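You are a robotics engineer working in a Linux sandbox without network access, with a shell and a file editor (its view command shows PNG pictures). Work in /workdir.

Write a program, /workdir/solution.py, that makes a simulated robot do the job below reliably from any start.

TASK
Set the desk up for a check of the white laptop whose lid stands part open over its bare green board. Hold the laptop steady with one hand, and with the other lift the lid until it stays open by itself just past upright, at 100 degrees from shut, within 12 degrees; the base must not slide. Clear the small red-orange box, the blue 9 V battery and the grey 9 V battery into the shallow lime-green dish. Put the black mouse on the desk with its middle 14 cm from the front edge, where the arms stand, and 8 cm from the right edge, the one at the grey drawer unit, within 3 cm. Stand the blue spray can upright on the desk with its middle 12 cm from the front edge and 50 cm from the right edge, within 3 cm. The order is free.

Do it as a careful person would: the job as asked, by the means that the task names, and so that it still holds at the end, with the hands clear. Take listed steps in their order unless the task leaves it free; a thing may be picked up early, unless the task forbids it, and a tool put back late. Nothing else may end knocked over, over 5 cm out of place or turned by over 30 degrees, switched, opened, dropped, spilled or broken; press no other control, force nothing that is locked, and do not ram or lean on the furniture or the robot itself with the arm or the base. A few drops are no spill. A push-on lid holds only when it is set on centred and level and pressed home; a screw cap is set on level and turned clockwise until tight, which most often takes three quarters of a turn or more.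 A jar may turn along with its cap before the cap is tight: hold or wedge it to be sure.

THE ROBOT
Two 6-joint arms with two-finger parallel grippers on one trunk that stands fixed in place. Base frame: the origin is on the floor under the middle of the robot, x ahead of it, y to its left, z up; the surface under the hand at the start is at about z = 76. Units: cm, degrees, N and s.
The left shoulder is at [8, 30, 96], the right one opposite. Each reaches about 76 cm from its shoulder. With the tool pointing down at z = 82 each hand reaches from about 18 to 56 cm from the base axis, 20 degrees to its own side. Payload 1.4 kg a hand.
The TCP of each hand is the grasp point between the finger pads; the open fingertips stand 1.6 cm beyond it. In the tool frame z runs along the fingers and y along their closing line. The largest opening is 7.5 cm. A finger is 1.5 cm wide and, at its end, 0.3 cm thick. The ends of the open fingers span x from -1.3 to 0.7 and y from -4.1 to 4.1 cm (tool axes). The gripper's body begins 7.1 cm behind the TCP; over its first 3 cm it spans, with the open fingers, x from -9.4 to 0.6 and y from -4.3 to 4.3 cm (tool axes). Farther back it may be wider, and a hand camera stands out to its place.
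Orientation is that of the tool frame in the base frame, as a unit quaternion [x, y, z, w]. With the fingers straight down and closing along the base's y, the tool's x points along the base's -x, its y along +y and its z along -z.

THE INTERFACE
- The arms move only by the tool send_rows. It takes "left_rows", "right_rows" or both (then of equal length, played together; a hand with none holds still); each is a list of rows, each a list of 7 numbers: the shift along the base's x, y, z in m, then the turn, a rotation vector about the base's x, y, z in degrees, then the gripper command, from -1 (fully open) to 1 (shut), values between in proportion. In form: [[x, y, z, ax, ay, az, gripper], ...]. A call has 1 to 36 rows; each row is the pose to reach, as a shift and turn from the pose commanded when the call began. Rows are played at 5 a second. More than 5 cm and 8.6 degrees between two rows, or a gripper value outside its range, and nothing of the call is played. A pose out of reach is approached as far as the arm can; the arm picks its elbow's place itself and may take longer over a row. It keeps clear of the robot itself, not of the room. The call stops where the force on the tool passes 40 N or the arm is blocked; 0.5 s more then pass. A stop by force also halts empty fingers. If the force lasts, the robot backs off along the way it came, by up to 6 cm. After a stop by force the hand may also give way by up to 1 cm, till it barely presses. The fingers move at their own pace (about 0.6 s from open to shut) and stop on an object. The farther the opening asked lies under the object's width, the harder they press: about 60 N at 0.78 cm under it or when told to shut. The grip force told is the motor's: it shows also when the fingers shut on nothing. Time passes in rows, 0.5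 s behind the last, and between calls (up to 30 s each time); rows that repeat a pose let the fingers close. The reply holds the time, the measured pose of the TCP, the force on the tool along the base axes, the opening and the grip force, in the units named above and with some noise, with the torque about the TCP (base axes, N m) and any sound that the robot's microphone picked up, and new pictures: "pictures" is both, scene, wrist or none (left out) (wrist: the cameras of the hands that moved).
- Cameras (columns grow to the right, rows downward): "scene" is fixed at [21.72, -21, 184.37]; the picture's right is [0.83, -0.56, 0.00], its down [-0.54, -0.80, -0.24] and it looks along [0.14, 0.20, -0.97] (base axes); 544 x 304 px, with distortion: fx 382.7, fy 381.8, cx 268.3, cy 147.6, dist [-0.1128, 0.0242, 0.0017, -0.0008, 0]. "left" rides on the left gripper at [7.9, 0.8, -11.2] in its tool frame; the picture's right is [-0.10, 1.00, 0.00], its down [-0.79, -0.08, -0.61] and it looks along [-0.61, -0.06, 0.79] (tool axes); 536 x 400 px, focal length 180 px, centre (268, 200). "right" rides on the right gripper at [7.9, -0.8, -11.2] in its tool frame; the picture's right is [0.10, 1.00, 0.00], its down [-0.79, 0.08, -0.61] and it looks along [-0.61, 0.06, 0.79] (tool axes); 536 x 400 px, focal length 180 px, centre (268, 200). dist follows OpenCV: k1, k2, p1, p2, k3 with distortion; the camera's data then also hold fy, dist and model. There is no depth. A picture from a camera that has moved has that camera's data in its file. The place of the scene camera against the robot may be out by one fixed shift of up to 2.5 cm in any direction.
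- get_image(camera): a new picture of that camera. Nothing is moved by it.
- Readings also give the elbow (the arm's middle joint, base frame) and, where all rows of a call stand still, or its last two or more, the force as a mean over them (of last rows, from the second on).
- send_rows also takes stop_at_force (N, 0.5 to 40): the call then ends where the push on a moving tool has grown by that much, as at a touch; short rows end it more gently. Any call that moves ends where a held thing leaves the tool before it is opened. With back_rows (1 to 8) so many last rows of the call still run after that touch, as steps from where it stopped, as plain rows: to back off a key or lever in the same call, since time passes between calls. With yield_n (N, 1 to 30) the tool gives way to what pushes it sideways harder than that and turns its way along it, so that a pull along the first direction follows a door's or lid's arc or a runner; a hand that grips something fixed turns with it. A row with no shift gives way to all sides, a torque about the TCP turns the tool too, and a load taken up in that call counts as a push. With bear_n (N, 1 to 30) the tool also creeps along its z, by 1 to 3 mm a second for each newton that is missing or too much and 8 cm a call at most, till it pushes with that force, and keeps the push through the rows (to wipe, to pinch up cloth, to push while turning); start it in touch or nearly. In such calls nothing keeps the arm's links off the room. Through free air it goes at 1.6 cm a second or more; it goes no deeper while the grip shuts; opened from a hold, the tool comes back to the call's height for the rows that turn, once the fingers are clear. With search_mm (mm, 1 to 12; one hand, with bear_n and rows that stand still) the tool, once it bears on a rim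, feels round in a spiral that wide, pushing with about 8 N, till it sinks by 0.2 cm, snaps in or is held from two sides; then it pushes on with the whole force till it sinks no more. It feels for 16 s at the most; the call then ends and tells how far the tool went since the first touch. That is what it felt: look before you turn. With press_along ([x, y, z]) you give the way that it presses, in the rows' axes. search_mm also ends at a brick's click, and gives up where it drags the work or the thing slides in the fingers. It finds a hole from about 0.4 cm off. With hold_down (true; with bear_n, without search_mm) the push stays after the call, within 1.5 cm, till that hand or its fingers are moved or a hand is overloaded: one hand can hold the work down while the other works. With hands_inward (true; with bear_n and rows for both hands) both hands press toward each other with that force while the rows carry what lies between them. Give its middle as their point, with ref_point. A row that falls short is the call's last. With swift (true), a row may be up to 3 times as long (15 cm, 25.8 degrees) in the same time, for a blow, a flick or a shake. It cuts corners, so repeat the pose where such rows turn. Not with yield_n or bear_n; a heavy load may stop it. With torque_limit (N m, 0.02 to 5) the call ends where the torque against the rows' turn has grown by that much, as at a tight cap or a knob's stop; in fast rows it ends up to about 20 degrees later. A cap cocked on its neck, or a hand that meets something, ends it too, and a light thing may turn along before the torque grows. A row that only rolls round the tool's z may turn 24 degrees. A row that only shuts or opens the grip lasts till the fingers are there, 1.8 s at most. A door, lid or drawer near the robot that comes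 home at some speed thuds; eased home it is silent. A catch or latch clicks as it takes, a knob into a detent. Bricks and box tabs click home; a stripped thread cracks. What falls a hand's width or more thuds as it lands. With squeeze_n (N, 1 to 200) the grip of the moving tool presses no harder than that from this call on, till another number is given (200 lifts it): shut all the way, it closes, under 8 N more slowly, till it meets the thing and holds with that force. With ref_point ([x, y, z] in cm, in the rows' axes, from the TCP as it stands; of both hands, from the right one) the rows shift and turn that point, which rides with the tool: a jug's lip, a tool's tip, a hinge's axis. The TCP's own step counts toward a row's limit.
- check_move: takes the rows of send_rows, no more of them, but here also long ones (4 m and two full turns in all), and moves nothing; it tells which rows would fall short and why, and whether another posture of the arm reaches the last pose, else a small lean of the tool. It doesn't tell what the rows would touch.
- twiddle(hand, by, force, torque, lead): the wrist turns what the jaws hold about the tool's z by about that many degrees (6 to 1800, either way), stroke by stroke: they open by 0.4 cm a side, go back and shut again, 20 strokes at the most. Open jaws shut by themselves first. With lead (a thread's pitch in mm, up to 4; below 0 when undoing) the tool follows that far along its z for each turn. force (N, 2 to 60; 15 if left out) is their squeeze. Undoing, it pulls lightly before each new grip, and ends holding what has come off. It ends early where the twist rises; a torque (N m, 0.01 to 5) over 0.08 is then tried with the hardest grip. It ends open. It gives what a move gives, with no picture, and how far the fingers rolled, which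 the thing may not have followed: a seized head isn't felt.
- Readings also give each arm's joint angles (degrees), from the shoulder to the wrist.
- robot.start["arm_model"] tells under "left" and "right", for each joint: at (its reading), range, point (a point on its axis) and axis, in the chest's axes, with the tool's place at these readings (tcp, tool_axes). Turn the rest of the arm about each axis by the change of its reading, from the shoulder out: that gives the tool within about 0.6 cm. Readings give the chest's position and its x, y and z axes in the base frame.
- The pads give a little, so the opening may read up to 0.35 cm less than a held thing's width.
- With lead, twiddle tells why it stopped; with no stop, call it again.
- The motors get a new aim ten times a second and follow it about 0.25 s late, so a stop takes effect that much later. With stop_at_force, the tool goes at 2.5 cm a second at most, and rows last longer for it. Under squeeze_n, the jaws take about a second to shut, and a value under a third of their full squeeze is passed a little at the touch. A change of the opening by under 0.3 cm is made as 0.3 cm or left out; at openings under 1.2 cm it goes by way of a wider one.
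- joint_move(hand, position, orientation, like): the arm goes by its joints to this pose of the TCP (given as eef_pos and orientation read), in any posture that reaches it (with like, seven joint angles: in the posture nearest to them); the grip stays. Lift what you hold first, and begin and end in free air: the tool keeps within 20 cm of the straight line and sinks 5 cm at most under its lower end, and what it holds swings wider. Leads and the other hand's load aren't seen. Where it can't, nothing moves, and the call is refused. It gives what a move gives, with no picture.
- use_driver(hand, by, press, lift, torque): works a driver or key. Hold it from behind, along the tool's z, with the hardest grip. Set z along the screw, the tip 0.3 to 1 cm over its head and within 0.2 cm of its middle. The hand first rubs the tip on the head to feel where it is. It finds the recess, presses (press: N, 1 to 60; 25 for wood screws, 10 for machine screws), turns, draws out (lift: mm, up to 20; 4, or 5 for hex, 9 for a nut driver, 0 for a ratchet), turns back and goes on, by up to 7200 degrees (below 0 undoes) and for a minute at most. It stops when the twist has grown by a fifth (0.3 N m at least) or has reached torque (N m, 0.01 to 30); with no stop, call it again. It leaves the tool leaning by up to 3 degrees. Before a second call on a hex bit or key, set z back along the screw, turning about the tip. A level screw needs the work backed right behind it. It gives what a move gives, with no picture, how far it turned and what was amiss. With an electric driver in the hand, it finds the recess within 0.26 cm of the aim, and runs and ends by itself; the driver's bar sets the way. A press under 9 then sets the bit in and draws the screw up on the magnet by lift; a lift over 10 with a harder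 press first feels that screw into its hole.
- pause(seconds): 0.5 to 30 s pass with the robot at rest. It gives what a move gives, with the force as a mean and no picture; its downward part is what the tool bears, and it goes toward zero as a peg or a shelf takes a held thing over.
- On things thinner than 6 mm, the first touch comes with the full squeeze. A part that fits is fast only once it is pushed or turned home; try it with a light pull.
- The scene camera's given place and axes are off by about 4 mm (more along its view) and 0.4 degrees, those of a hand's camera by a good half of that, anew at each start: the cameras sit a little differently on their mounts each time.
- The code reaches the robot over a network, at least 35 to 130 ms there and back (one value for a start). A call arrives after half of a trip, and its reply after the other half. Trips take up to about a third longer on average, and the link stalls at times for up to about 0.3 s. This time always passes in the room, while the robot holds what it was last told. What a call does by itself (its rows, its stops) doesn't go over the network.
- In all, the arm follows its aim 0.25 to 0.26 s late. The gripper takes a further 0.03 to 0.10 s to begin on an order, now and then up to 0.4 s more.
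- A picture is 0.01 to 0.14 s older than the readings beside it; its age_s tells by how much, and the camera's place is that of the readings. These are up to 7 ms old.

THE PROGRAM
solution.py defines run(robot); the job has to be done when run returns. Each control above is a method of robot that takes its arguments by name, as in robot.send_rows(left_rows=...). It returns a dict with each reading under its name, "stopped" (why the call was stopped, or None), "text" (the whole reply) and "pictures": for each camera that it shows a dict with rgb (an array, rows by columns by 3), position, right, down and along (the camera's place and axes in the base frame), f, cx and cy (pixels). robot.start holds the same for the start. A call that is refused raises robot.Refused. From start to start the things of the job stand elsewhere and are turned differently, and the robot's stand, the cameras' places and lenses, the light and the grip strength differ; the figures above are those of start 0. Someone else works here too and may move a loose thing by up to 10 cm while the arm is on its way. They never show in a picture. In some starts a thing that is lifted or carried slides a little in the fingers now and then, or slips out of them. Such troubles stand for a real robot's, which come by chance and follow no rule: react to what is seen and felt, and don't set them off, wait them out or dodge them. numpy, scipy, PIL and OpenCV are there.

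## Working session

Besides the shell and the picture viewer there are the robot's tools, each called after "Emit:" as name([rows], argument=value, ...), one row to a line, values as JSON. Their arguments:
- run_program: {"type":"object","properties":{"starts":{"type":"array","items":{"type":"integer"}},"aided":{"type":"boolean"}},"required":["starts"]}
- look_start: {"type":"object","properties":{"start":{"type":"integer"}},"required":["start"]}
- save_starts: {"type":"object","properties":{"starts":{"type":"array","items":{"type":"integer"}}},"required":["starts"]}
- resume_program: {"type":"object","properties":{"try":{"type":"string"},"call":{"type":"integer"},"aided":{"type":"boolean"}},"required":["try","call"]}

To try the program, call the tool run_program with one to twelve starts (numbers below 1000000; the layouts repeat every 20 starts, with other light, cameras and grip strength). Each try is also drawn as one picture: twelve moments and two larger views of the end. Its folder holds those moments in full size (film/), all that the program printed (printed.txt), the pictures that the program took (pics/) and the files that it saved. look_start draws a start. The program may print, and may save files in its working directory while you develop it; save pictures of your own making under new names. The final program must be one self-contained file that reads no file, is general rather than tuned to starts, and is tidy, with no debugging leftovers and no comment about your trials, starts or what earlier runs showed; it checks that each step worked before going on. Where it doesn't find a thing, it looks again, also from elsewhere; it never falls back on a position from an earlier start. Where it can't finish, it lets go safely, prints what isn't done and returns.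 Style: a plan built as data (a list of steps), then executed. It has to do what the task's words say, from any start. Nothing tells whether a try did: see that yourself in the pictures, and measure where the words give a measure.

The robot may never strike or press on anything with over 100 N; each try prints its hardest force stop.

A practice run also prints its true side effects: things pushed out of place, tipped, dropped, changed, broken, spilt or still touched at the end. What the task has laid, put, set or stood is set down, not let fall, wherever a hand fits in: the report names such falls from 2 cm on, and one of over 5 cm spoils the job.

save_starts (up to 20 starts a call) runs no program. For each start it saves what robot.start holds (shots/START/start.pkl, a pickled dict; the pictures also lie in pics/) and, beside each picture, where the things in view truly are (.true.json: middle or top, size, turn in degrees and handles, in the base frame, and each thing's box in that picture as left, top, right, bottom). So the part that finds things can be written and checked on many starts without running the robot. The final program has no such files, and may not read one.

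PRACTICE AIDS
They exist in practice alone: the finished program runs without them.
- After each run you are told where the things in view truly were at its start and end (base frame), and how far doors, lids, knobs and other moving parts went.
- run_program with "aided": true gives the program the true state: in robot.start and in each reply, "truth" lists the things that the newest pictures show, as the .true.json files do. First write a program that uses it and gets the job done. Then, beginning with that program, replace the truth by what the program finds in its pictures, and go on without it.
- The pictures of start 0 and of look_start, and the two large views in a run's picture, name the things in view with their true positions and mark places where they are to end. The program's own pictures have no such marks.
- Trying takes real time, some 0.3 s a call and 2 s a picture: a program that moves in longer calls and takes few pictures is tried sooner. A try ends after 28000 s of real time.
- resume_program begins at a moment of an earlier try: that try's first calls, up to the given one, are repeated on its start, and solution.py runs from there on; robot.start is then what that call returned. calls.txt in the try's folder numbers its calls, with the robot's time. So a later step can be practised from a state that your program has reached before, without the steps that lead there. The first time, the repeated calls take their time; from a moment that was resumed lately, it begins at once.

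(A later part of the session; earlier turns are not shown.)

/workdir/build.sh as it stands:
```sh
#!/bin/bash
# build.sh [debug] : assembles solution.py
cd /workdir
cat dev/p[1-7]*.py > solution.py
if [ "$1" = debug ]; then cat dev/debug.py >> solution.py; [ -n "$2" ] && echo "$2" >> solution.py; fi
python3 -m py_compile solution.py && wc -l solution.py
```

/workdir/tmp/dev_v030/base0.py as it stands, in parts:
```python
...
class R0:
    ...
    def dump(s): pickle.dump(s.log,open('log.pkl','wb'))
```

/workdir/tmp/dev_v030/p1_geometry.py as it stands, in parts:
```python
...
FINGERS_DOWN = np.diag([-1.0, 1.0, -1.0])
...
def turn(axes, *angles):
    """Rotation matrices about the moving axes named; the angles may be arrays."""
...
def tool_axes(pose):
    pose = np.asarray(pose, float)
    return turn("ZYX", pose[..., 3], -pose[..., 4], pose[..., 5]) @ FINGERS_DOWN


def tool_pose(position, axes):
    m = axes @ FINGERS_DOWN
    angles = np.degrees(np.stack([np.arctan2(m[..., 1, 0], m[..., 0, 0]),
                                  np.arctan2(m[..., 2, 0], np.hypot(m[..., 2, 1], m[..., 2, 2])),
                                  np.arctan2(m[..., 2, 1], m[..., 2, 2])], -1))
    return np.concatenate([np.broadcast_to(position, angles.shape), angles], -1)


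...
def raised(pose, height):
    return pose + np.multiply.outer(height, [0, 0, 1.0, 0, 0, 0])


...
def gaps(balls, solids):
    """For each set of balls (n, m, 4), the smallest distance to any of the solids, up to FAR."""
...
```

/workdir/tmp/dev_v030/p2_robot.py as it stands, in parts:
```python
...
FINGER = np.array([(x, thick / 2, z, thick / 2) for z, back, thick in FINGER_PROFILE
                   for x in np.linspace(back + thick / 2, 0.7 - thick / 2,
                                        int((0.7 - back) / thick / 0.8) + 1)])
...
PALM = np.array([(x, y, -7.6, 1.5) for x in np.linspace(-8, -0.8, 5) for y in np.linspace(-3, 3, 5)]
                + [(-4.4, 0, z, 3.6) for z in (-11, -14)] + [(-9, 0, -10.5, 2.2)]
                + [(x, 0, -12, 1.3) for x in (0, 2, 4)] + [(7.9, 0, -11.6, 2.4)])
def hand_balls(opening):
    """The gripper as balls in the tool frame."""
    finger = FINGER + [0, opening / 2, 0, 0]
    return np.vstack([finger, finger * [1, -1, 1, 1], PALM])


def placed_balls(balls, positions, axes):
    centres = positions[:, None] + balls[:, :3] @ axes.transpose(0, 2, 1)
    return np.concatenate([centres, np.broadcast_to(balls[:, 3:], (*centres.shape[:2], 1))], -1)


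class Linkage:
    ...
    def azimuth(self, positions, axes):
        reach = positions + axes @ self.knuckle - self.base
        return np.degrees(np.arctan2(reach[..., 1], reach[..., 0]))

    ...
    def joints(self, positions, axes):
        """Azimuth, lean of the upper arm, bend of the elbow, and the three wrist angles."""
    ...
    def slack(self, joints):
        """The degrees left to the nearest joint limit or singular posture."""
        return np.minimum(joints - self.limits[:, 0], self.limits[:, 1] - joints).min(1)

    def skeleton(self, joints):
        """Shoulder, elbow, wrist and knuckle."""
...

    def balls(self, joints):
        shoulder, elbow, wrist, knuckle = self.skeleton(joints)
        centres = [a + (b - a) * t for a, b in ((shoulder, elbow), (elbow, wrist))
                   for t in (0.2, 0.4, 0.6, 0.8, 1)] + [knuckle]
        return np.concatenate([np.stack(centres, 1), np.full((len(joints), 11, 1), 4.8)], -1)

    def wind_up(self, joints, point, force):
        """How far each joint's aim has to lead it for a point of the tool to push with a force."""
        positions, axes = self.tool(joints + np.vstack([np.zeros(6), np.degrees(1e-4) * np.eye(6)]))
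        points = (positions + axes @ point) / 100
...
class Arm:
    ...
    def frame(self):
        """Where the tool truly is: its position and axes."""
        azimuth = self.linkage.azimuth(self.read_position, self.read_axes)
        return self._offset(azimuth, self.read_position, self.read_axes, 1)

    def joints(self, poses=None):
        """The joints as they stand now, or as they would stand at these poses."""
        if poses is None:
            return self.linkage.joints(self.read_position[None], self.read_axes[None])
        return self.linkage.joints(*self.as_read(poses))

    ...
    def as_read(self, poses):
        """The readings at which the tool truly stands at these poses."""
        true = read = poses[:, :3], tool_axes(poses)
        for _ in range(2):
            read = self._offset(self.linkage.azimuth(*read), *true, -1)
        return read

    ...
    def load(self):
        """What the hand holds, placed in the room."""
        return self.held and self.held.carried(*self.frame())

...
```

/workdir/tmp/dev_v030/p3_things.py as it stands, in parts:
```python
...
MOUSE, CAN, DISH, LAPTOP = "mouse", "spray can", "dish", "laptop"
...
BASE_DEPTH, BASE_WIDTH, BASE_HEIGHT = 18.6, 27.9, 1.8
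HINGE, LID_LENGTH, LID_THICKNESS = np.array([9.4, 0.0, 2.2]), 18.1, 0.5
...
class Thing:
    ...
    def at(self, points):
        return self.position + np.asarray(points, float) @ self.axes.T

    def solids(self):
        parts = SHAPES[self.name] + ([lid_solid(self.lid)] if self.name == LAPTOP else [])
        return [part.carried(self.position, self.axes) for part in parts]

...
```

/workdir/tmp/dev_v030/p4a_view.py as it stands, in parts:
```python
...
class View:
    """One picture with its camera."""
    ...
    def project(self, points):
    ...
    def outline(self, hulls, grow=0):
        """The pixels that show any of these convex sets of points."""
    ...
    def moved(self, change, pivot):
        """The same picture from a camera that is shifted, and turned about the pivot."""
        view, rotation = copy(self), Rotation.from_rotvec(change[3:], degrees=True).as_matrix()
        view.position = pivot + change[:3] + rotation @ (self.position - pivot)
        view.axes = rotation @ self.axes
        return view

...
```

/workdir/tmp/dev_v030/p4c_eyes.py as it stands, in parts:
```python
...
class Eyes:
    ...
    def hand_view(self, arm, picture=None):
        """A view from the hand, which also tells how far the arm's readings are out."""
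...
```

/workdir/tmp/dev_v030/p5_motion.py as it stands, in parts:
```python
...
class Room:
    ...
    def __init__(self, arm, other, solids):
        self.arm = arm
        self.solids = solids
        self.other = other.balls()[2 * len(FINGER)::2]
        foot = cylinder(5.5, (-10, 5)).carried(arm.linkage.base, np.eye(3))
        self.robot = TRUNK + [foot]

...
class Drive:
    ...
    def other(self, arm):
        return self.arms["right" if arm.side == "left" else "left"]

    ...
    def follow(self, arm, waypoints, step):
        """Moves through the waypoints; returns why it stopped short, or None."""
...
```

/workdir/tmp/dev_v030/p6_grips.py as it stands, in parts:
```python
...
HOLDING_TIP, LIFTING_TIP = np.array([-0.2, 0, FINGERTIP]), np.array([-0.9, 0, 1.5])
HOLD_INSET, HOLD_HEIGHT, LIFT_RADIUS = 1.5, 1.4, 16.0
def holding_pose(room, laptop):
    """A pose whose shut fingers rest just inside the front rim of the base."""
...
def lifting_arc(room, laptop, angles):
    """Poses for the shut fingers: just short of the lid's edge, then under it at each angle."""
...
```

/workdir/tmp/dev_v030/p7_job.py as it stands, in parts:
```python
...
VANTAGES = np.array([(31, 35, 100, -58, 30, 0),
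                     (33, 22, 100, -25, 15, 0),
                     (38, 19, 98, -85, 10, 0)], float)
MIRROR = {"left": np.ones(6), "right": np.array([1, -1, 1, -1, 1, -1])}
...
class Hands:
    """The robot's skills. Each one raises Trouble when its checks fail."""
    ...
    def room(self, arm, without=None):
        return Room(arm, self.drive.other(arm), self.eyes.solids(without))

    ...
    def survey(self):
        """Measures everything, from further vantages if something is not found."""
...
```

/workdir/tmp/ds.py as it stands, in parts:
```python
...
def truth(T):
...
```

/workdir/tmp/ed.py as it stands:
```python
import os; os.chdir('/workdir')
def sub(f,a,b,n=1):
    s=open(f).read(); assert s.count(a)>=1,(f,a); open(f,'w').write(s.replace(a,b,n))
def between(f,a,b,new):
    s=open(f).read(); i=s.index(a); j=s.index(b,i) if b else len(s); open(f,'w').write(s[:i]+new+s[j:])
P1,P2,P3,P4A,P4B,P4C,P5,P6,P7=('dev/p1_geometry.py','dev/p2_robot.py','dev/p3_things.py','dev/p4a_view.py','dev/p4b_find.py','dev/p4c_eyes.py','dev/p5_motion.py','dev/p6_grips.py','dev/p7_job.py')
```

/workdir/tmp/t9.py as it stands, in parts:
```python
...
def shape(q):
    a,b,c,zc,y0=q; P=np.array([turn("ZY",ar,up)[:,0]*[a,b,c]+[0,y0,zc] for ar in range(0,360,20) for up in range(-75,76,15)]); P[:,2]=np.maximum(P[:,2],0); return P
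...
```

```bash
cd /workdir/tmp; cat > k2.py <<'E'
from ds import *
O=pickle.load(open('/workdir/runs/033_start2/shape.pkl','rb')); ims=[]
for pic,sc,sh,(lp,la),rp,ra,(p,A),balls in O:
    tilt=Rotation.from_matrix(la@ra.T).as_rotvec(degrees=True); v=View(pic).moved(np.r_[lp-rp,tilt],rp)
    S=4; im=cv2.resize(pic['rgb'][...,::-1],None,fx=S,fy=S,interpolation=cv2.INTER_CUBIC); im=np.uint8(255*(im/255.)**0.6)
    m=v.outline([b[:3]+b[3]*np.array([turn('ZY',a,e)[:,0] for a in range(0,360,20) for e in range(-80,81,20)]) for b in balls])
    cs,_=cv2.findContours(cv2.resize(np.uint8(m),None,fx=S,fy=S,interpolation=cv2.INTER_NEAREST),cv2.RETR_LIST,cv2.CHAIN_APPROX_NONE); cv2.drawContours(im,cs,-1,(0,255,255),1)
    for x in range(-14,11,2):
        for z in range(-22,3,2):
            u=(v.project(p+A@[x,0,z])+.5)*S; cv2.circle(im,tuple(np.int32(u)),2,(0,0,255) if x%10 and z%10 else (0,255,0),-1)
    c=np.int32(v.project(p+A@[-3,0,-11])*S); ims.append(im[max(c[1]-400,0):max(c[1]-400,0)+800,c[0]-330:c[0]+330])
cv2.imwrite('a.png',np.hstack(ims))
E
python3 k2.py
```

```text
(no output)
```

View /workdir/tmp/a.png

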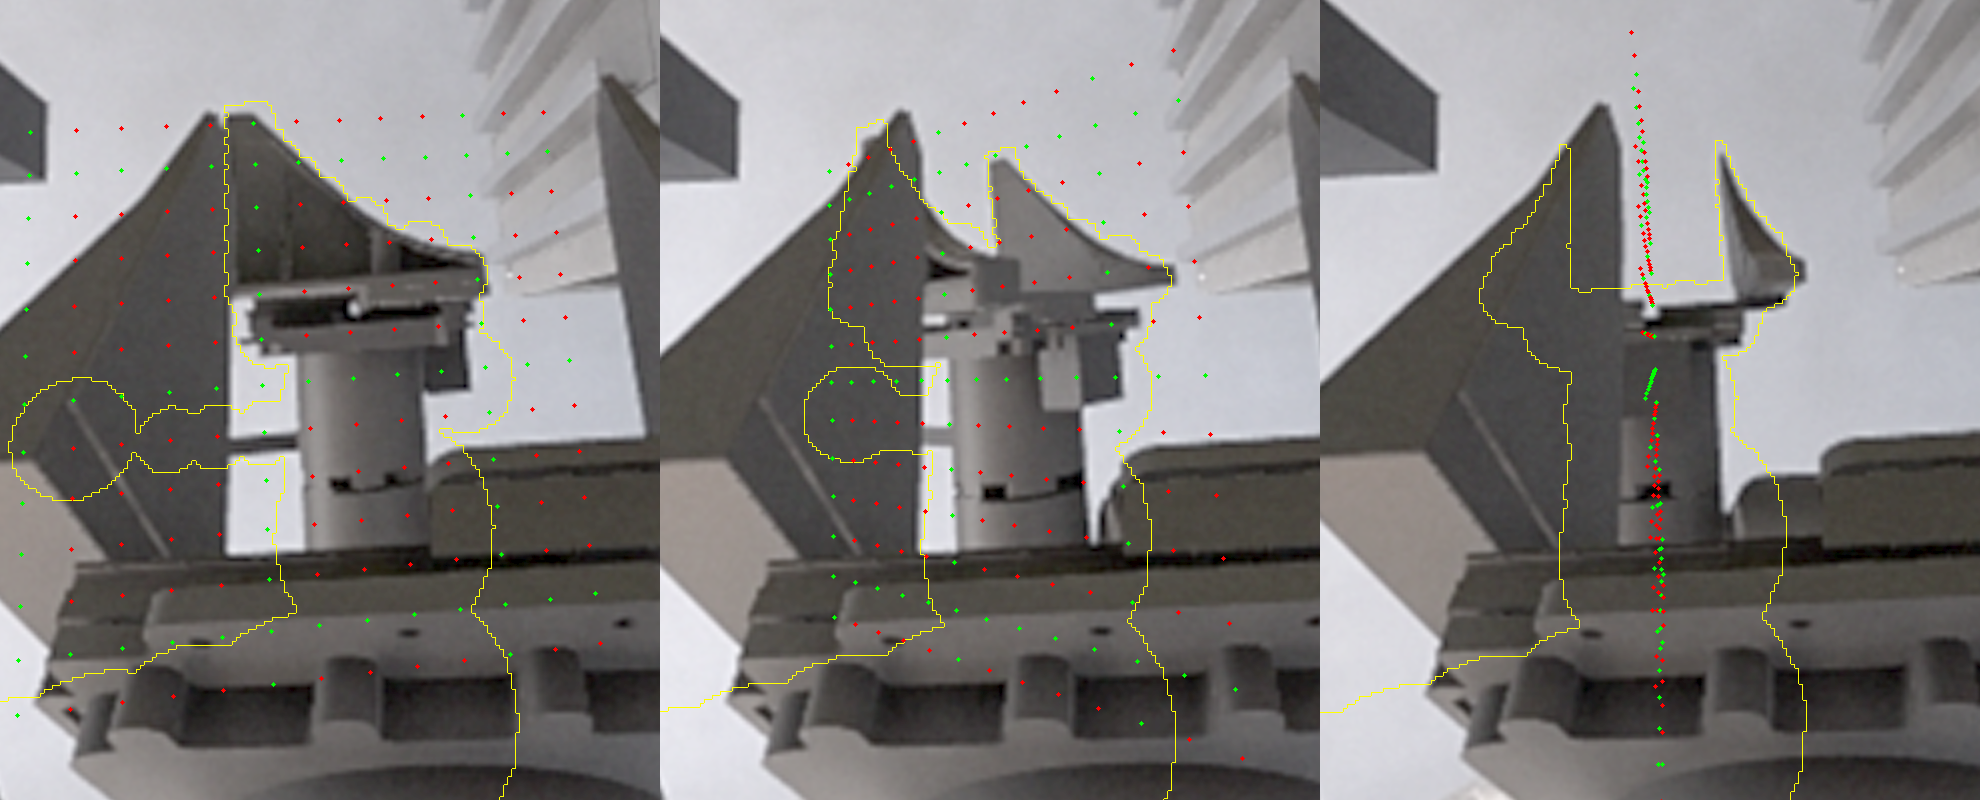

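```bash
cd /workdir; cat > solution.py <<'E'
def run(robot):
    s = robot.start
    for k in ("right_eef_pos", "right_wrist_force", "right_elbow"):
        print(k, s[k])
    robot.get_image(camera="right")
E
```

```text
(no output)
```

Emit:
resume_program(try="030_start67", call=81, aided=true)

```text
start 67: the program ran to its end; ended at 137 s after 1 calls; force stops 0; side effects: none; picture: runs/034_start67/film.png
truly, at the start (base frame, cm): opened laptop middle [51.7, -14.3, 76.9], turned -100.0 degrees; laptop lid middle [56.1, -15.1, 85.7], turned to 55.0 degrees (shut 0.0, open 130.0); wireless mouse middle [22.9, -20.9, 77.5], turned -169.0 degrees; small orange box middle [35.1, 18.8, 77.2], turned -12.0 degrees; green parts dish middle [27.6, -5.5, 76.9], turned -164.0 degrees; 9 V battery middle [34.5, 5.8, 78.4], turned 111.0 degrees; 9 V battery middle [36.4, -22.3, 78.4], turned -5.0 degrees; contact cleaner can middle [44.6, 16.5, 81.3], turned -155.0 degrees; spray button middle [45.5, 17.4, 87.7], slid to -0.0 (shut 0.0, open 0.2); old toothbrush middle [56.0, 20.7, 77.3], turned 37.0 degrees; touchpad bracket middle [54.8, 40.2, 76.2], turned -94.0 degrees; keyboard ribbon middle [61.8, 26.5, 77.2], its own corners [[56.8, 27.8, 76.5], [56.8, 25.4, 76.9], [66.8, 25.1, 77.0], [67.0, 27.5, 77.0]], 100% lying open; woven work mat middle [67.3, 25.0, 76.1], turned -92.0 degrees; laptop top case middle [68.3, 27.9, 76.8], turned -93.0 degrees; red precision screwdriver middle [64.1, 12.9, 76.9], turned 86.0 degrees; laptop fan middle [49.9, -4.8, 77.2], turned to 0.0 degrees (shut 0.0, open 360.0)
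truly, at the end (base frame, cm): opened laptop middle [51.7, -14.3, 76.9], turned -100.0 degrees; laptop lid middle [56.1, -15.1, 85.7], turned to 55.0 degrees (shut 0.0, open 130.0); wireless mouse middle [22.9, -20.9, 77.5], turned -169.0 degrees; small orange box middle [30.5, -4.5, 77.6], turned -56.0 degrees; green parts dish middle [27.6, -5.5, 76.9], turned -163.0 degrees; 9 V battery middle [24.4, -6.7, 78.8], turned -170.0 degrees; 9 V battery middle [36.4, -22.3, 78.4], turned -5.0 degrees; contact cleaner can middle [44.6, 16.5, 81.3], turned -155.0 degrees; laptop fan middle [49.9, -4.8, 77.2], turned to 0.0 degrees (shut 0.0, open 360.0); spray button middle [45.5, 17.4, 87.7], slid to -0.0 (shut 0.0, open 0.2); touchpad bracket middle [54.8, 40.2, 76.2], turned -94.0 degrees; card reader middle [65.7, -6.8, 76.7], turned -100.0 degrees; old toothbrush middle [56.0, 20.7, 77.3], turned 37.0 degrees; keyboard ribbon middle [61.8, 26.5, 77.2], its own corners [[56.8, 27.8, 76.5], [56.8, 25.4, 76.9], [66.8, 25.1, 77.0], [67.0, 27.5, 77.0]], 100% lying open; tape dispenser middle [72.6, -11.1, 81.0], turned -90.0 degrees; tape roll middle [73.8, -11.1, 82.8], turned to -0.0 degrees (shut 0.0, open 360.0)
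truly, parts that move: laptop lid turns from 0 (shut) to 130 (open) degrees: 55 at the start, 55 to 55 on the way, 55 at the end; spray button slides from 0 (shut) to 2 (open) mm: -0 at the start, -0 to -0 on the way, -0 at the end; laptop fan turns from 0 (shut) to 360 (open) degrees: 0 at the start, 0 to 0 on the way, 0 at the end; tape roll turns from 0 (shut) to 360 (open) degrees: -0 at the start, -0 to -0 on the way, -0 at the end
right_eef_pos [36.1, -22.57, 82.96]
right_wrist_force [-2.3, -0.3, 0.7]
right_elbow [20.02, -27.21, 119.39]
```

Emit:
resume_program(try="030_start67", call=85, aided=true)

```text
start 67: the program ran to its end; ended at 143 s after 1 calls; force stops 0; side effects: laptop lid is still touched; picture: runs/035_start67/film.png
truly, at the start (base frame, cm): opened laptop middle [51.7, -14.3, 76.9], turned -100.0 degrees; laptop lid middle [56.1, -15.1, 85.7], turned to 55.0 degrees (shut 0.0, open 130.0); wireless mouse middle [22.9, -20.9, 77.5], turned -169.0 degrees; small orange box middle [35.1, 18.8, 77.2], turned -12.0 degrees; green parts dish middle [27.6, -5.5, 76.9], turned -164.0 degrees; 9 V battery middle [34.5, 5.8, 78.4], turned 111.0 degrees; 9 V battery middle [36.4, -22.3, 78.4], turned -5.0 degrees; contact cleaner can middle [44.6, 16.5, 81.3], turned -155.0 degrees; spray button middle [45.5, 17.4, 87.7], slid to -0.0 (shut 0.0, open 0.2); old toothbrush middle [56.0, 20.7, 77.3], turned 37.0 degrees; touchpad bracket middle [54.8, 40.2, 76.2], turned -94.0 degrees; keyboard ribbon middle [61.8, 26.5, 77.2], its own corners [[56.8, 27.8, 76.5], [56.8, 25.4, 76.9], [66.8, 25.1, 77.0], [67.0, 27.5, 77.0]], 100% lying open; woven work mat middle [67.3, 25.0, 76.1], turned -92.0 degrees; laptop top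 case middle [68.3, 27.9, 76.8], turned -93.0 degrees; red precision screwdriver middle [64.1, 12.9, 76.9], turned 86.0 degrees; laptop fan middle [49.9, -4.8, 77.2], turned to 0.0 degrees (shut 0.0, open 360.0)
truly, at the end (base frame, cm): opened laptop middle [52.1, -14.3, 76.9], turned -99.0 degrees; laptop lid middle [56.4, -15.0, 85.7], turned to 54.4 degrees (shut 0.0, open 130.0); wireless mouse middle [22.9, -20.9, 77.5], turned -169.0 degrees; small orange box middle [30.5, -4.5, 77.6], turned -56.0 degrees; green parts dish middle [27.6, -5.5, 76.9], turned -163.0 degrees; 9 V battery middle [24.4, -6.7, 78.8], turned -170.0 degrees; 9 V battery middle [36.4, -22.3, 78.4], turned -5.0 degrees; contact cleaner can middle [44.6, 16.5, 81.3], turned -155.0 degrees; laptop fan middle [50.1, -4.8, 77.2], turned to 0.2 degrees (shut 0.0, open 360.0); spray button middle [45.5, 17.4, 87.7], slid to -0.0 (shut 0.0, open 0.2); card reader middle [65.7, -6.8, 76.7], turned -100.0 degrees; touchpad bracket middle [54.8, 40.2, 76.2], turned -94.0 degrees; old toothbrush middle [56.0, 20.7, 77.3], turned 37.0 degrees; tape dispenser middle [72.6, -11.1, 81.0], turned -90.0 degrees; keyboard ribbon middle [61.8, 26.5, 77.2], its own corners [[56.8, 27.8, 76.5], [56.8, 25.4, 76.9], [66.8, 25.1, 77.0], [67.0, 27.5, 77.0]], 100% lying open; tape roll middle [73.8, -11.1, 82.8], turned to -0.0 degrees (shut 0.0, open 360.0)
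truly, parts that move: laptop lid turns from 0 (shut) to 130 (open) degrees: 55 at the start, 54.4 to 55 on the way, 54.4 at the end; spray button slides from 0 (shut) to 2 (open) mm: -0 at the start, -0 to -0 on the way, -0 at the end; laptop fan turns from 0 (shut) to 360 (open) degrees: 0 at the start, 0 to 0.2 on the way, 0.2 at the end; tape roll turns from 0 (shut) to 360 (open) degrees: -0 at the start, -0 to -0 on the way, -0 at the end
right_eef_pos [36.85, -22.42, 78.82]
right_wrist_force [-3.1, -0.9, 5.1]
right_elbow [21.92, -26.81, 118.29]
```

```bash
cd /workdir; cat > dev/x_shape.py <<'E'
def run(robot):
    import pickle
    H=Hands(robot); H.survey(); L,R=H.arms; out=[]
    H.drive.follow(R,[np.array([34,-22,89,10,0,0.])],2); H.eyes.hand_view(R)
    H.drive.follow(L,[np.array([36,14,99,-75,25,0.])],2); H.eyes.hand_view(L)
    H.drive.follow(L,[np.array([40,2,102,-80,78,0.])],2)
    for p in ([34,-22,87,15,0,0],[36,-22,87,15,30,0],[36,-20,87,15,15,30]):
        H.drive.follow(R,[np.array(p,float)],2); H.eyes.hand_view(R)
        pic=robot.get_image(camera='left')['pictures']['left']; sc=robot.get_image(camera='scene')['pictures']['scene']
        out.append((pic,sc,H.eyes.scene_shift,L.frame(),L.read_position,L.read_axes,R.frame(),R.balls(),R.joints(),R.linkage.skeleton(R.joints())))
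    pickle.dump(out,open('shape.pkl','wb'))
E
./build.sh; cat dev/x_shape.py >> solution.py
```

```text
1793 solution.py
```

Emit:
run_program(starts=[2], aided=true)

```text
start 2: the program ran to its end; ended at 30 s after 22 calls; force stops 0; side effects: none; picture: runs/036_start2/film.png
truly, at the start (base frame, cm): opened laptop middle [61.7, -9.3, 76.9], turned -100.0 degrees; laptop lid middle [66.1, -10.1, 85.7], turned to 55.0 degrees (shut 0.0, open 130.0); wireless mouse middle [30.6, -15.6, 77.5], turned -48.0 degrees; bare desk edge top [37.5, 41.0, 76.0], turned -90.0 degrees; small orange box middle [40.0, 29.1, 77.2], turned -51.0 degrees; green parts dish middle [35.2, 4.3, 76.9], turned -79.0 degrees; 9 V battery middle [43.8, 22.9, 78.4], turned 178.0 degrees; 9 V battery middle [37.7, -14.3, 78.4], turned 98.0 degrees; contact cleaner can middle [53.1, 22.9, 81.3], turned -105.0 degrees; spray button middle [53.0, 24.1, 87.7], slid to -0.0 (shut 0.0, open 0.2); old toothbrush middle [66.0, 25.7, 77.3], turned 37.0 degrees; touchpad bracket middle [64.8, 45.2, 76.2], turned -94.0 degrees; keyboard ribbon middle [71.8, 31.5, 77.2], its own corners [[66.8, 32.8, 76.5], [66.8, 30.4, 76.9], [76.8, 30.1, 77.0], [77.0, 32.5, 77.0]], 100% lying open; laptop fan middle [59.9, 0.2, 77.2], turned to 0.0 degrees (shut 0.0, open 360.0); woven work mat middle [77.3, 30.0, 76.1], turned -92.0 degrees; laptop top case middle [78.3, 32.9, 76.8], turned -93.0 degrees
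truly, at the end (base frame, cm): opened laptop middle [61.7, -9.3, 76.9], turned -100.0 degrees; laptop lid middle [66.1, -10.1, 85.7], turned to 55.0 degrees (shut 0.0, open 130.0); wireless mouse middle [30.6, -15.6, 77.5], turned -48.0 degrees; bare desk edge top [37.5, 41.0, 76.0], turned -90.0 degrees; small orange box middle [40.0, 29.1, 77.2], turned -51.0 degrees; green parts dish middle [35.2, 4.3, 76.9], turned -79.0 degrees; 9 V battery middle [43.8, 22.9, 78.4], turned 178.0 degrees; 9 V battery middle [37.7, -14.3, 78.4], turned 98.0 degrees; contact cleaner can middle [53.1, 22.9, 81.3], turned -105.0 degrees; laptop fan middle [59.9, 0.2, 77.2], turned to 0.0 degrees (shut 0.0, open 360.0); old toothbrush middle [66.0, 25.7, 77.3], turned 37.0 degrees; card reader middle [75.7, -1.8, 76.7], turned -100.0 degrees
truly, parts that move: laptop lid turns from 0 (shut) to 130 (open) degrees: 55 at the start, 55 to 55 on the way, 55 at the end; spray button slides from 0 (shut) to 2 (open) mm: -0 at the start, -0 to -0 on the way, -0 at the end; laptop fan turns from 0 (shut) to 360 (open) degrees: 0 at the start, 0 to 0 on the way, 0 at the end
```

```bash
cd /workdir/tmp; cat > k2.py <<'E'
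from ds import *
O=pickle.load(open(sorted(glob.glob('/workdir/runs/*_start2/shape.pkl'))[-1],'rb')); ims=[]; ims2=[]
SPH=np.array([turn('ZY',a,e)[:,0] for a in range(0,360,20) for e in range(-80,81,20)])
for pic,sc,sh,(lp,la),rp,ra,(p,A),balls,J,SK in O:
    tilt=Rotation.from_matrix(la@ra.T).as_rotvec(degrees=True)
    print(J.round(0),[s[0].round(1) for s in SK],((SK[3][0]-p)@A).round(1))
    for v,rgb,S,out in ((View(pic).moved(np.r_[lp-rp,tilt],rp),pic['rgb'],4,ims),(View(sc).moved(np.r_[sh,0,0,0],0),sc['rgb'],4,ims2)):
        im=cv2.resize(rgb[...,::-1],None,fx=S,fy=S,interpolation=cv2.INTER_CUBIC); im=np.uint8(255*(im/255.)**0.6)
        m=v.outline([b[:3]+b[3]*SPH for b in balls])
        cs,_=cv2.findContours(cv2.resize(np.uint8(m),None,fx=S,fy=S,interpolation=cv2.INTER_NEAREST),cv2.RETR_LIST,cv2.CHAIN_APPROX_NONE); cv2.drawContours(im,cs,-1,(0,255,255),1)
        K=SK[3][0]; N=turn('ZY',J[0,0],J[0,1:4].sum()-180)
        for x in range(-10,13,2):
            for z in range(-10,13,2):
                u=(v.project(K+N@([x,0,z] if out is ims else [x,z,0]))+.5)*S; cv2.circle(im,tuple(np.int32(u)),2,(0,0,255) if x%10 and z%10 else (0,255,0),-1)
        c=np.int32(v.project(K)*S)+400; im=cv2.copyMakeBorder(im,400,400,400,400,0); out.append(im[c[1]-300:c[1]+300,c[0]-320:c[0]+320])
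cv2.imwrite('a.png',np.vstack([np.hstack(ims),np.hstack(ims2)]))
E
python3 k2.py
```

```text
[[ 15.  20. 106.  56.   2.   3.]] [array([  7.9, -29.5,  96. ]), array([ 16.6, -27.2, 120.8]), array([ 39.2, -21.4, 111.1]), array([ 38.8, -21.5, 103.7])] [ -4.7  -0.9 -16.7]
[[ 13.  -2. 134.  21.   3.   4.]] [array([  7.9, -29.5,  96. ]), array([  7. , -29.8, 122.4]), array([ 28.7, -24.7, 110.6]), array([ 32.1, -23.9, 104. ])] [ -4.7  -0.9 -16.3]
[[  2.  18. 114.  43.  34.  17.]] [array([  8. , -29.9,  96. ]), array([ 16.3, -29.6, 121.1]), array([ 38.3, -28.8, 108.8]), array([ 38.9, -28.8, 101.5])] [ -4.8  -0.8 -16.9]
```

View /workdir/tmp/a.png

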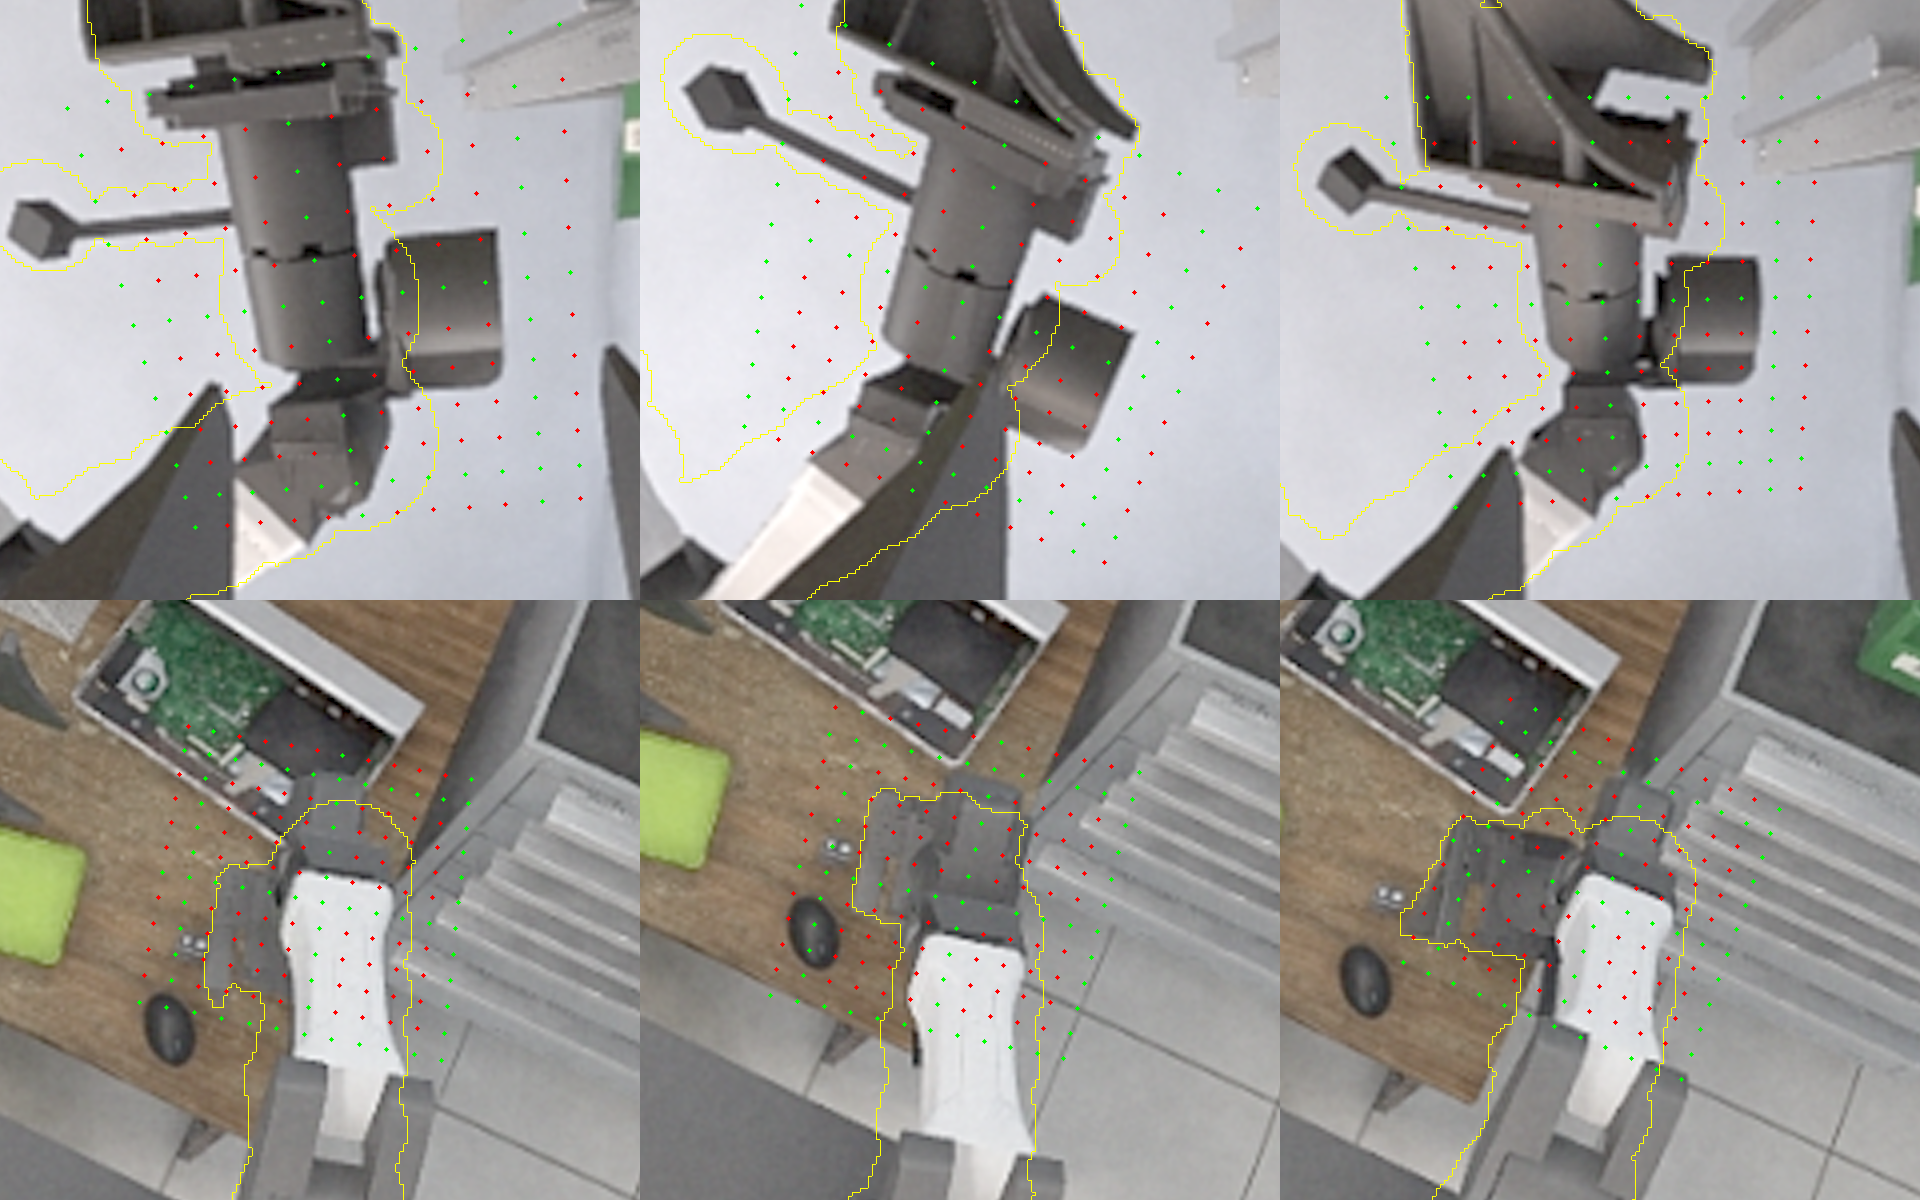

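```bash
cd /workdir/tmp; python3 - <<'E'
from ed import *
sub(P2,'''    def balls(self, joints):
        shoulder, elbow, wrist, knuckle = self.skeleton(joints)
        centres = [a + (b - a) * t for a, b in ((shoulder, elbow), (elbow, wrist))
                   for t in (0.2, 0.4, 0.6, 0.8, 1)] + [knuckle]
        return np.concatenate([np.stack(centres, 1), np.full((len(joints), 11, 1), 4.8)], -1)
''','''    def balls(self, joints):
        """The links, the knuckle, and the motor that stands out ahead of the knuckle."""
        shoulder, elbow, wrist, knuckle = self.skeleton(joints)
        ahead = turn("ZY", joints[:, 0], joints[:, 1:4].sum(1) - 180)[:, :, 0]
        centres = [a + (b - a) * t for a, b in ((shoulder, elbow), (elbow, wrist))
                   for t in (0.2, 0.4, 0.6, 0.8, 1)] + [knuckle, knuckle + 5.9 * ahead]
        radii = np.tile([[4.8]] * 11 + [[4.1]], (len(joints), 1, 1))
        return np.concatenate([np.stack(centres, 1), radii], -1)
''')
sub(P5,'''other.balls()[2 * len(FINGER)::2]''','''other.balls()[:2 * len(FINGER):-2]''')
E
cat > k3.py <<'E'
from ds import *
class R: Refused=ValueError
print(len(FINGER),len(PALM))
seen=set()
for s in range(20):
    st,T=load(s); r=R(); r.start=st; H=Hands(r); E=H.eyes; E.things,E.desk=truth(T); lap=E.things[LAPTOP]
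    key=tuple(lap.position.round())
    if key in seen: continue
    seen.add(key); E.things={LAPTOP:lap}
    def put(a,p): a.read_position,a.read_axes=(x[0] for x in a.as_read(p[None]))
    for a in H.arms: put(a,VANTAGES[0]*MIRROR[a.side]); a.opening=0
    L,Rr=H.arms; room=H.room(L,LAPTOP); room.solids.append(lap.solids()[1]); print(s,key)
    for side in (3,6,0):
        o=f'  side {side}'
        for tilt in (16,20,24,28,36):
            point=lap.at([HOLD_INSET-BASE_DEPTH/2,side,HOLD_HEIGHT]); az=L.linkage.azimuth(point,FINGERS_DOWN); axes=turn('ZYZ',az,-tilt,90)@FINGERS_DOWN
            p=tool_pose(point-axes@HOLDING_TIP,axes)[None]; col=np.linspace(p[0],raised(p[0],4),4)
            lb=L.linkage.balls(L.joints(col)); hb=placed_balls(hand_balls(0),col[:,:3],tool_axes(col))
            o+=f' | {tilt}: motor {gaps(lb[:,-1:].repeat(2,1),lap.solids()[1:]).min():.1f} rest {min(gaps(lb[:,:-1],lap.solids()[1:]).min(),gaps(hb,lap.solids()[1:]).min()):.1f}'
        print(o)
    p=holding_pose(room,lap); put(L,p); print('  chosen',p.round(1),((p[:3]-lap.position)@lap.axes).round(1))
    rm=H.room(Rr,LAPTOP); arc=lifting_arc(rm,lap,np.arange(55,107,2)); print('  arc',arc[1].round(1),((arc[1,:3]-lap.position)@lap.axes).round(1),rm.gaps(arc,hand_balls(0)).min().round(1))
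print(rm.other[:8].round(1))
E
python3 k3.py
```

```text
46 32
0 (np.float64(57.0), np.float64(-14.0), np.float64(76.0))
  side 3 | 16: motor 1.3 rest 1.8 | 20: motor 2.2 rest 2.3 | 24: motor 3.2 rest 2.8 | 28: motor 4.0 rest 3.4 | 36: motor 4.0 rest 4.0
  side 6 | 16: motor 1.4 rest 2.0 | 20: motor 2.4 rest 2.5 | 24: motor 3.3 rest 3.1 | 28: motor 4.0 rest 3.7 | 36: motor 4.0 rest 4.0
  side 0 | 16: motor 1.4 rest 1.6 | 20: motor 2.1 rest 2.0 | 24: motor 3.0 rest 2.5 | 28: motor 3.9 rest 3.1 | 36: motor 4.0 rest 4.0
  chosen [ 49.   -9.8  78.9  50.2   0.  -20. ] [-8.4  3.1  2.9]
  arc [ 54.4 -20.9  90.7  25.   80.    0. ] [-1.1 -6.9 14.7] 2.2
1 (np.float64(62.0), np.float64(-9.0), np.float64(76.0))
  side 3 | 16: motor 1.6 rest 2.4 | 20: motor 2.6 rest 3.0 | 24: motor 3.6 rest 3.5 | 28: motor 4.0 rest 4.0 | 36: motor 4.0 rest 4.0
  side 6 | 16: motor 1.7 rest 2.7 | 20: motor 2.8 rest 3.3 | 24: motor 3.8 rest 3.9 | 28: motor 4.0 rest 4.0 | 36: motor 4.0 rest 4.0
  side 0 | 16: motor 2.0 rest 2.2 | 20: motor 2.5 rest 2.7 | 24: motor 3.5 rest 3.3 | 28: motor 4.0 rest 3.8 | 36: motor 4.0 rest 4.0
  chosen [ 54.   -4.9  78.9  56.5   0.  -20. ] [-8.4  3.   2.9]
  arc [ 58.8 -18.6  90.7  15.   80.    0. ] [-1.3 -9.7 14.7] 2.1
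3 (np.float64(52.0), np.float64(-14.0), np.float64(76.0))
  side 3 | 16: motor 1.2 rest 1.5 | 20: motor 2.0 rest 2.0 | 24: motor 2.9 rest 2.5 | 28: motor 3.9 rest 3.0 | 36: motor 4.0 rest 4.0
  side 6 | 16: motor 1.3 rest 1.7 | 20: motor 2.2 rest 2.2 | 24: motor 3.1 rest 2.7 | 28: motor 4.0 rest 3.3 | 36: motor 4.0 rest 4.0
  side 0 | 16: motor 1.1 rest 1.3 | 20: motor 1.9 rest 1.7 | 24: motor 2.8 rest 2.2 | 28: motor 3.7 rest 2.7 | 36: motor 4.0 rest 3.8
  chosen [ 44.   -9.8  78.9  47.    0.  -20. ] [-8.4  3.1  2.9]
  arc [ 49.4 -20.9  90.7  25.   80.    0. ] [-1.1 -6.9 14.7] 2.2
11 (np.float64(57.0), np.float64(-9.0), np.float64(76.0))
  side 3 | 16: motor 1.5 rest 2.1 | 20: motor 2.4 rest 2.7 | 24: motor 3.4 rest 3.2 | 28: motor 4.0 rest 3.8 | 36: motor 4.0 rest 4.0
  side 6 | 16: motor 1.6 rest 2.4 | 20: motor 2.6 rest 3.0 | 24: motor 3.6 rest 3.5 | 28: motor 4.0 rest 4.0 | 36: motor 4.0 rest 4.0
  side 0 | 16: motor 1.4 rest 1.9 | 20: motor 2.3 rest 2.4 | 24: motor 3.3 rest 2.9 | 28: motor 4.0 rest 3.5 | 36: motor 4.0 rest 4.0
  chosen [ 49.1  -4.9  78.9  53.9   0.  -16. ] [-8.3  3.   2.9]
  arc [ 53.8 -18.6  90.7  15.   80.    0. ] [-1.3 -9.7 14.7] 2.1
14 (np.float64(52.0), np.float64(-9.0), np.float64(76.0))
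  side 3 | 16: motor 1.3 rest 1.8 | 20: motor 2.3 rest 2.3 | 24: motor 3.2 rest 2.9 | 28: motor 4.0 rest 3.4 | 36: motor 4.0 rest 4.0
  side 6 | 16: motor 1.4 rest 2.1 | 20: motor 2.4 rest 2.6 | 24: motor 3.4 rest 3.2 | 28: motor 4.0 rest 3.8 | 36: motor 4.0 rest 4.0
  side 0 | 16: motor 1.2 rest 1.6 | 20: motor 2.1 rest 2.1 | 24: motor 3.0 rest 2.6 | 28: motor 3.9 rest 3.1 | 36: motor 4.0 rest 4.0
  chosen [ 44.1  -4.9  78.9  50.8   0.  -16. ] [-8.3  3.   2.9]
  arc [ 48.8 -18.6  90.7  15.   80.    0. ] [-1.3 -9.7 14.7] 2.1
[[ 47.8  -2.   96.6   4.1]
 [ 41.7   2.7 102.    4.8]
 [ 34.5   8.2 106.4   4.8]
 [ 27.2  13.7 110.8   4.8]
 [ 20.4  18.9 109.6   4.8]
 [ 14.   23.9 102.8   4.8]
 [ 36.6  -9.   90.1   2.4]
 [ 40.2  -4.3  90.5   1.3]]
```

```bash
cd /workdir/tmp; python3 - <<'E'
from ed import *
sub(P5,'''other.balls()[:2 * len(FINGER):-2]''','''other.balls()[2 * len(FINGER):]''')
E
cat > k4.py <<'E'
from ds import *
class R: Refused=ValueError
seen=set()
for s in range(20):
    st,T=load(s); r=R(); r.start=st; H=Hands(r); E=H.eyes; E.things,E.desk=truth(T); lap=E.things[LAPTOP]
    key=tuple(lap.position.round().tolist())
    if key in seen: continue
    seen.add(key); E.things={LAPTOP:lap}
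    def put(a,p): a.read_position,a.read_axes=(x[0] for x in a.as_read(p[None]))
    for a in H.arms: put(a,VANTAGES[0]*MIRROR[a.side]); a.opening=0
    L,Rr=H.arms; room=H.room(L,LAPTOP); room.solids.append(lap.solids()[1]); print(s,key)
    for hs,tilt in ((3,20),(6,20),(0,20)):
        point=lap.at([HOLD_INSET-BASE_DEPTH/2,hs,HOLD_HEIGHT]); az=L.linkage.azimuth(point,FINGERS_DOWN); axes=turn('ZYZ',az,-tilt,90)@FINGERS_DOWN
        put(L,tool_pose(point-axes@HOLDING_TIP,axes)); rm=H.room(Rr,LAPTOP); o=f'  hold {hs}:'
        angles=np.r_[55,np.arange(55,107,2)]; local=np.tile([-LIFT_RADIUS,0,0],(len(angles),1)); local[0,2]=-3
        for side,slant in product((-4,-6,-9),(15,25,35)):
            points=lap.at(HINGE+[0,side,0]+(turn("Y",angles)@local[...,None])[...,0]); pose=np.array([0,0,0,lap.yaw+slant,80,0]); arc=pose+np.c_[points-tool_axes(pose)@LIFTING_TIP,0*points]
            hb=np.concatenate([placed_balls(hand_balls(0),arc[:,:3],tool_axes(arc)),Rr.linkage.balls(Rr.joints(arc))],1); ob=L.balls()
            d=(np.linalg.norm(hb[:,:,None,:3]-ob[:,:3],axis=-1)-hb[:,:,None,3]-ob[:,3]); k=np.unravel_index(d.argmin(),d.shape)
            o+=f' {side}/{slant}: {d.min():.1f}({k[2]-92}) s{rm.slack(arc).min():.0f}'
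        print(o)
E
python3 k4.py
```

```text
0 (57.0, -14.0, 76.0)
  hold 3: -4/15: 0.7(31) s22 -4/25: 1.5(31) s21 -4/35: 2.8(31) s23 -6/15: 1.7(31) s21 -6/25: 2.9(31) s21 -6/35: 4.4(31) s22 -9/15: 4.0(31) s19 -9/25: 5.4(31) s20 -9/35: 7.0(31) s22
  hold 6: -4/15: 2.0(31) s22 -4/25: 3.3(31) s21 -4/35: 4.9(31) s23 -6/15: 3.6(31) s21 -6/25: 5.1(31) s21 -6/35: 6.6(31) s22 -9/15: 6.3(31) s19 -9/25: 7.8(31) s20 -9/35: 9.4(31) s22
  hold 0: -4/15: -0.5(31) s22 -4/25: 0.6(31) s21 -4/35: 1.4(31) s23 -6/15: 0.6(31) s21 -6/25: 1.3(31) s21 -6/35: 2.5(31) s22 -9/15: 2.1(31) s19 -9/25: 3.3(31) s20 -9/35: 4.8(31) s22
1 (62.0, -9.0, 76.0)
  hold 3: -4/15: -0.1(31) s31 -4/25: 0.6(31) s29 -4/35: 1.8(31) s30 -6/15: 0.7(31) s29 -6/25: 1.9(31) s28 -6/35: 3.4(31) s29 -9/15: 3.0(31) s27 -9/25: 4.4(31) s27 -9/35: 6.0(31) s28
  hold 6: -4/15: 1.0(31) s31 -4/25: 2.3(31) s29 -4/35: 3.8(31) s30 -6/15: 2.6(31) s29 -6/25: 4.0(31) s28 -6/35: 5.6(31) s29 -9/15: 5.3(31) s27 -9/25: 6.8(31) s27 -9/35: 8.4(31) s28
  hold 0: -4/15: -1.3(31) s31 -4/25: 0.1(31) s29 -4/35: 0.6(31) s30 -6/15: 0.0(31) s29 -6/25: 0.4(31) s28 -6/35: 1.6(31) s29 -9/15: 1.1(31) s27 -9/25: 2.3(31) s27 -9/35: 3.8(31) s28
3 (52.0, -14.0, 76.0)
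  hold 3: -4/15: 1.1(31) s17 -4/25: 2.0(31) s16 -4/35: 3.3(31) s17 -6/15: 2.2(31) s16 -6/25: 3.4(31) s15 -6/35: 4.9(31) s16 -9/15: 4.5(31) s14 -9/25: 5.9(31) s14 -9/35: 7.5(31) s16
  hold 6: -4/15: 2.5(31) s17 -4/25: 3.8(31) s16 -4/35: 5.4(31) s17 -6/15: 4.1(31) s16 -6/25: 5.5(31) s15 -6/35: 7.1(31) s16 -9/15: 6.7(31) s14 -9/25: 8.3(31) s14 -9/35: 9.9(31) s16
  hold 0: -4/15: -0.0(31) s17 -4/25: 0.9(31) s16 -4/35: 1.8(31) s17 -6/15: 1.0(31) s16 -6/25: 1.7(31) s15 -6/35: 3.0(31) s16 -9/15: 2.5(31) s14 -9/25: 3.8(31) s14 -9/35: 5.3(31) s16
11 (57.0, -9.0, 76.0)
  hold 3: -4/15: 0.2(31) s25 -4/25: 1.0(31) s24 -4/35: 2.3(31) s24 -6/15: 1.1(31) s24 -6/25: 2.3(31) s22 -6/35: 3.8(31) s23 -9/15: 3.4(31) s21 -9/25: 4.9(31) s21 -9/35: 6.4(31) s22
  hold 6: -4/15: 1.4(31) s25 -4/25: 2.7(31) s24 -4/35: 4.2(31) s24 -6/15: 3.0(31) s24 -6/25: 4.4(31) s22 -6/35: 6.0(31) s23 -9/15: 5.6(31) s21 -9/25: 7.2(31) s21 -9/35: 8.8(31) s22
  hold 0: -4/15: -1.0(31) s25 -4/25: 0.3(31) s24 -4/35: 0.9(31) s24 -6/15: 0.3(31) s24 -6/25: 0.8(31) s22 -6/35: 2.0(31) s23 -9/15: 1.5(31) s21 -9/25: 2.7(31) s21 -9/35: 4.2(31) s22
14 (52.0, -9.0, 76.0)
  hold 3: -4/15: 0.6(31) s21 -4/25: 1.4(31) s18 -4/35: 2.7(31) s18 -6/15: 1.6(31) s19 -6/25: 2.8(31) s17 -6/35: 4.3(31) s17 -9/15: 3.9(31) s16 -9/25: 5.3(31) s15 -9/35: 6.9(31) s16
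  hold 6: -4/15: 1.9(31) s21 -4/25: 3.2(31) s18 -4/35: 4.7(31) s18 -6/15: 3.4(31) s19 -6/25: 4.9(31) s17 -6/35: 6.5(31) s17 -9/15: 6.1(31) s16 -9/25: 7.6(31) s15 -9/35: 9.3(31) s16
  hold 0: -4/15: -0.5(31) s21 -4/25: 0.6(31) s18 -4/35: 1.3(31) s18 -6/15: 0.6(31) s19 -6/25: 1.2(31) s17 -6/35: 2.4(31) s17 -9/15: 2.0(31) s16 -9/25: 3.2(31) s15 -9/35: 4.7(31) s16
```

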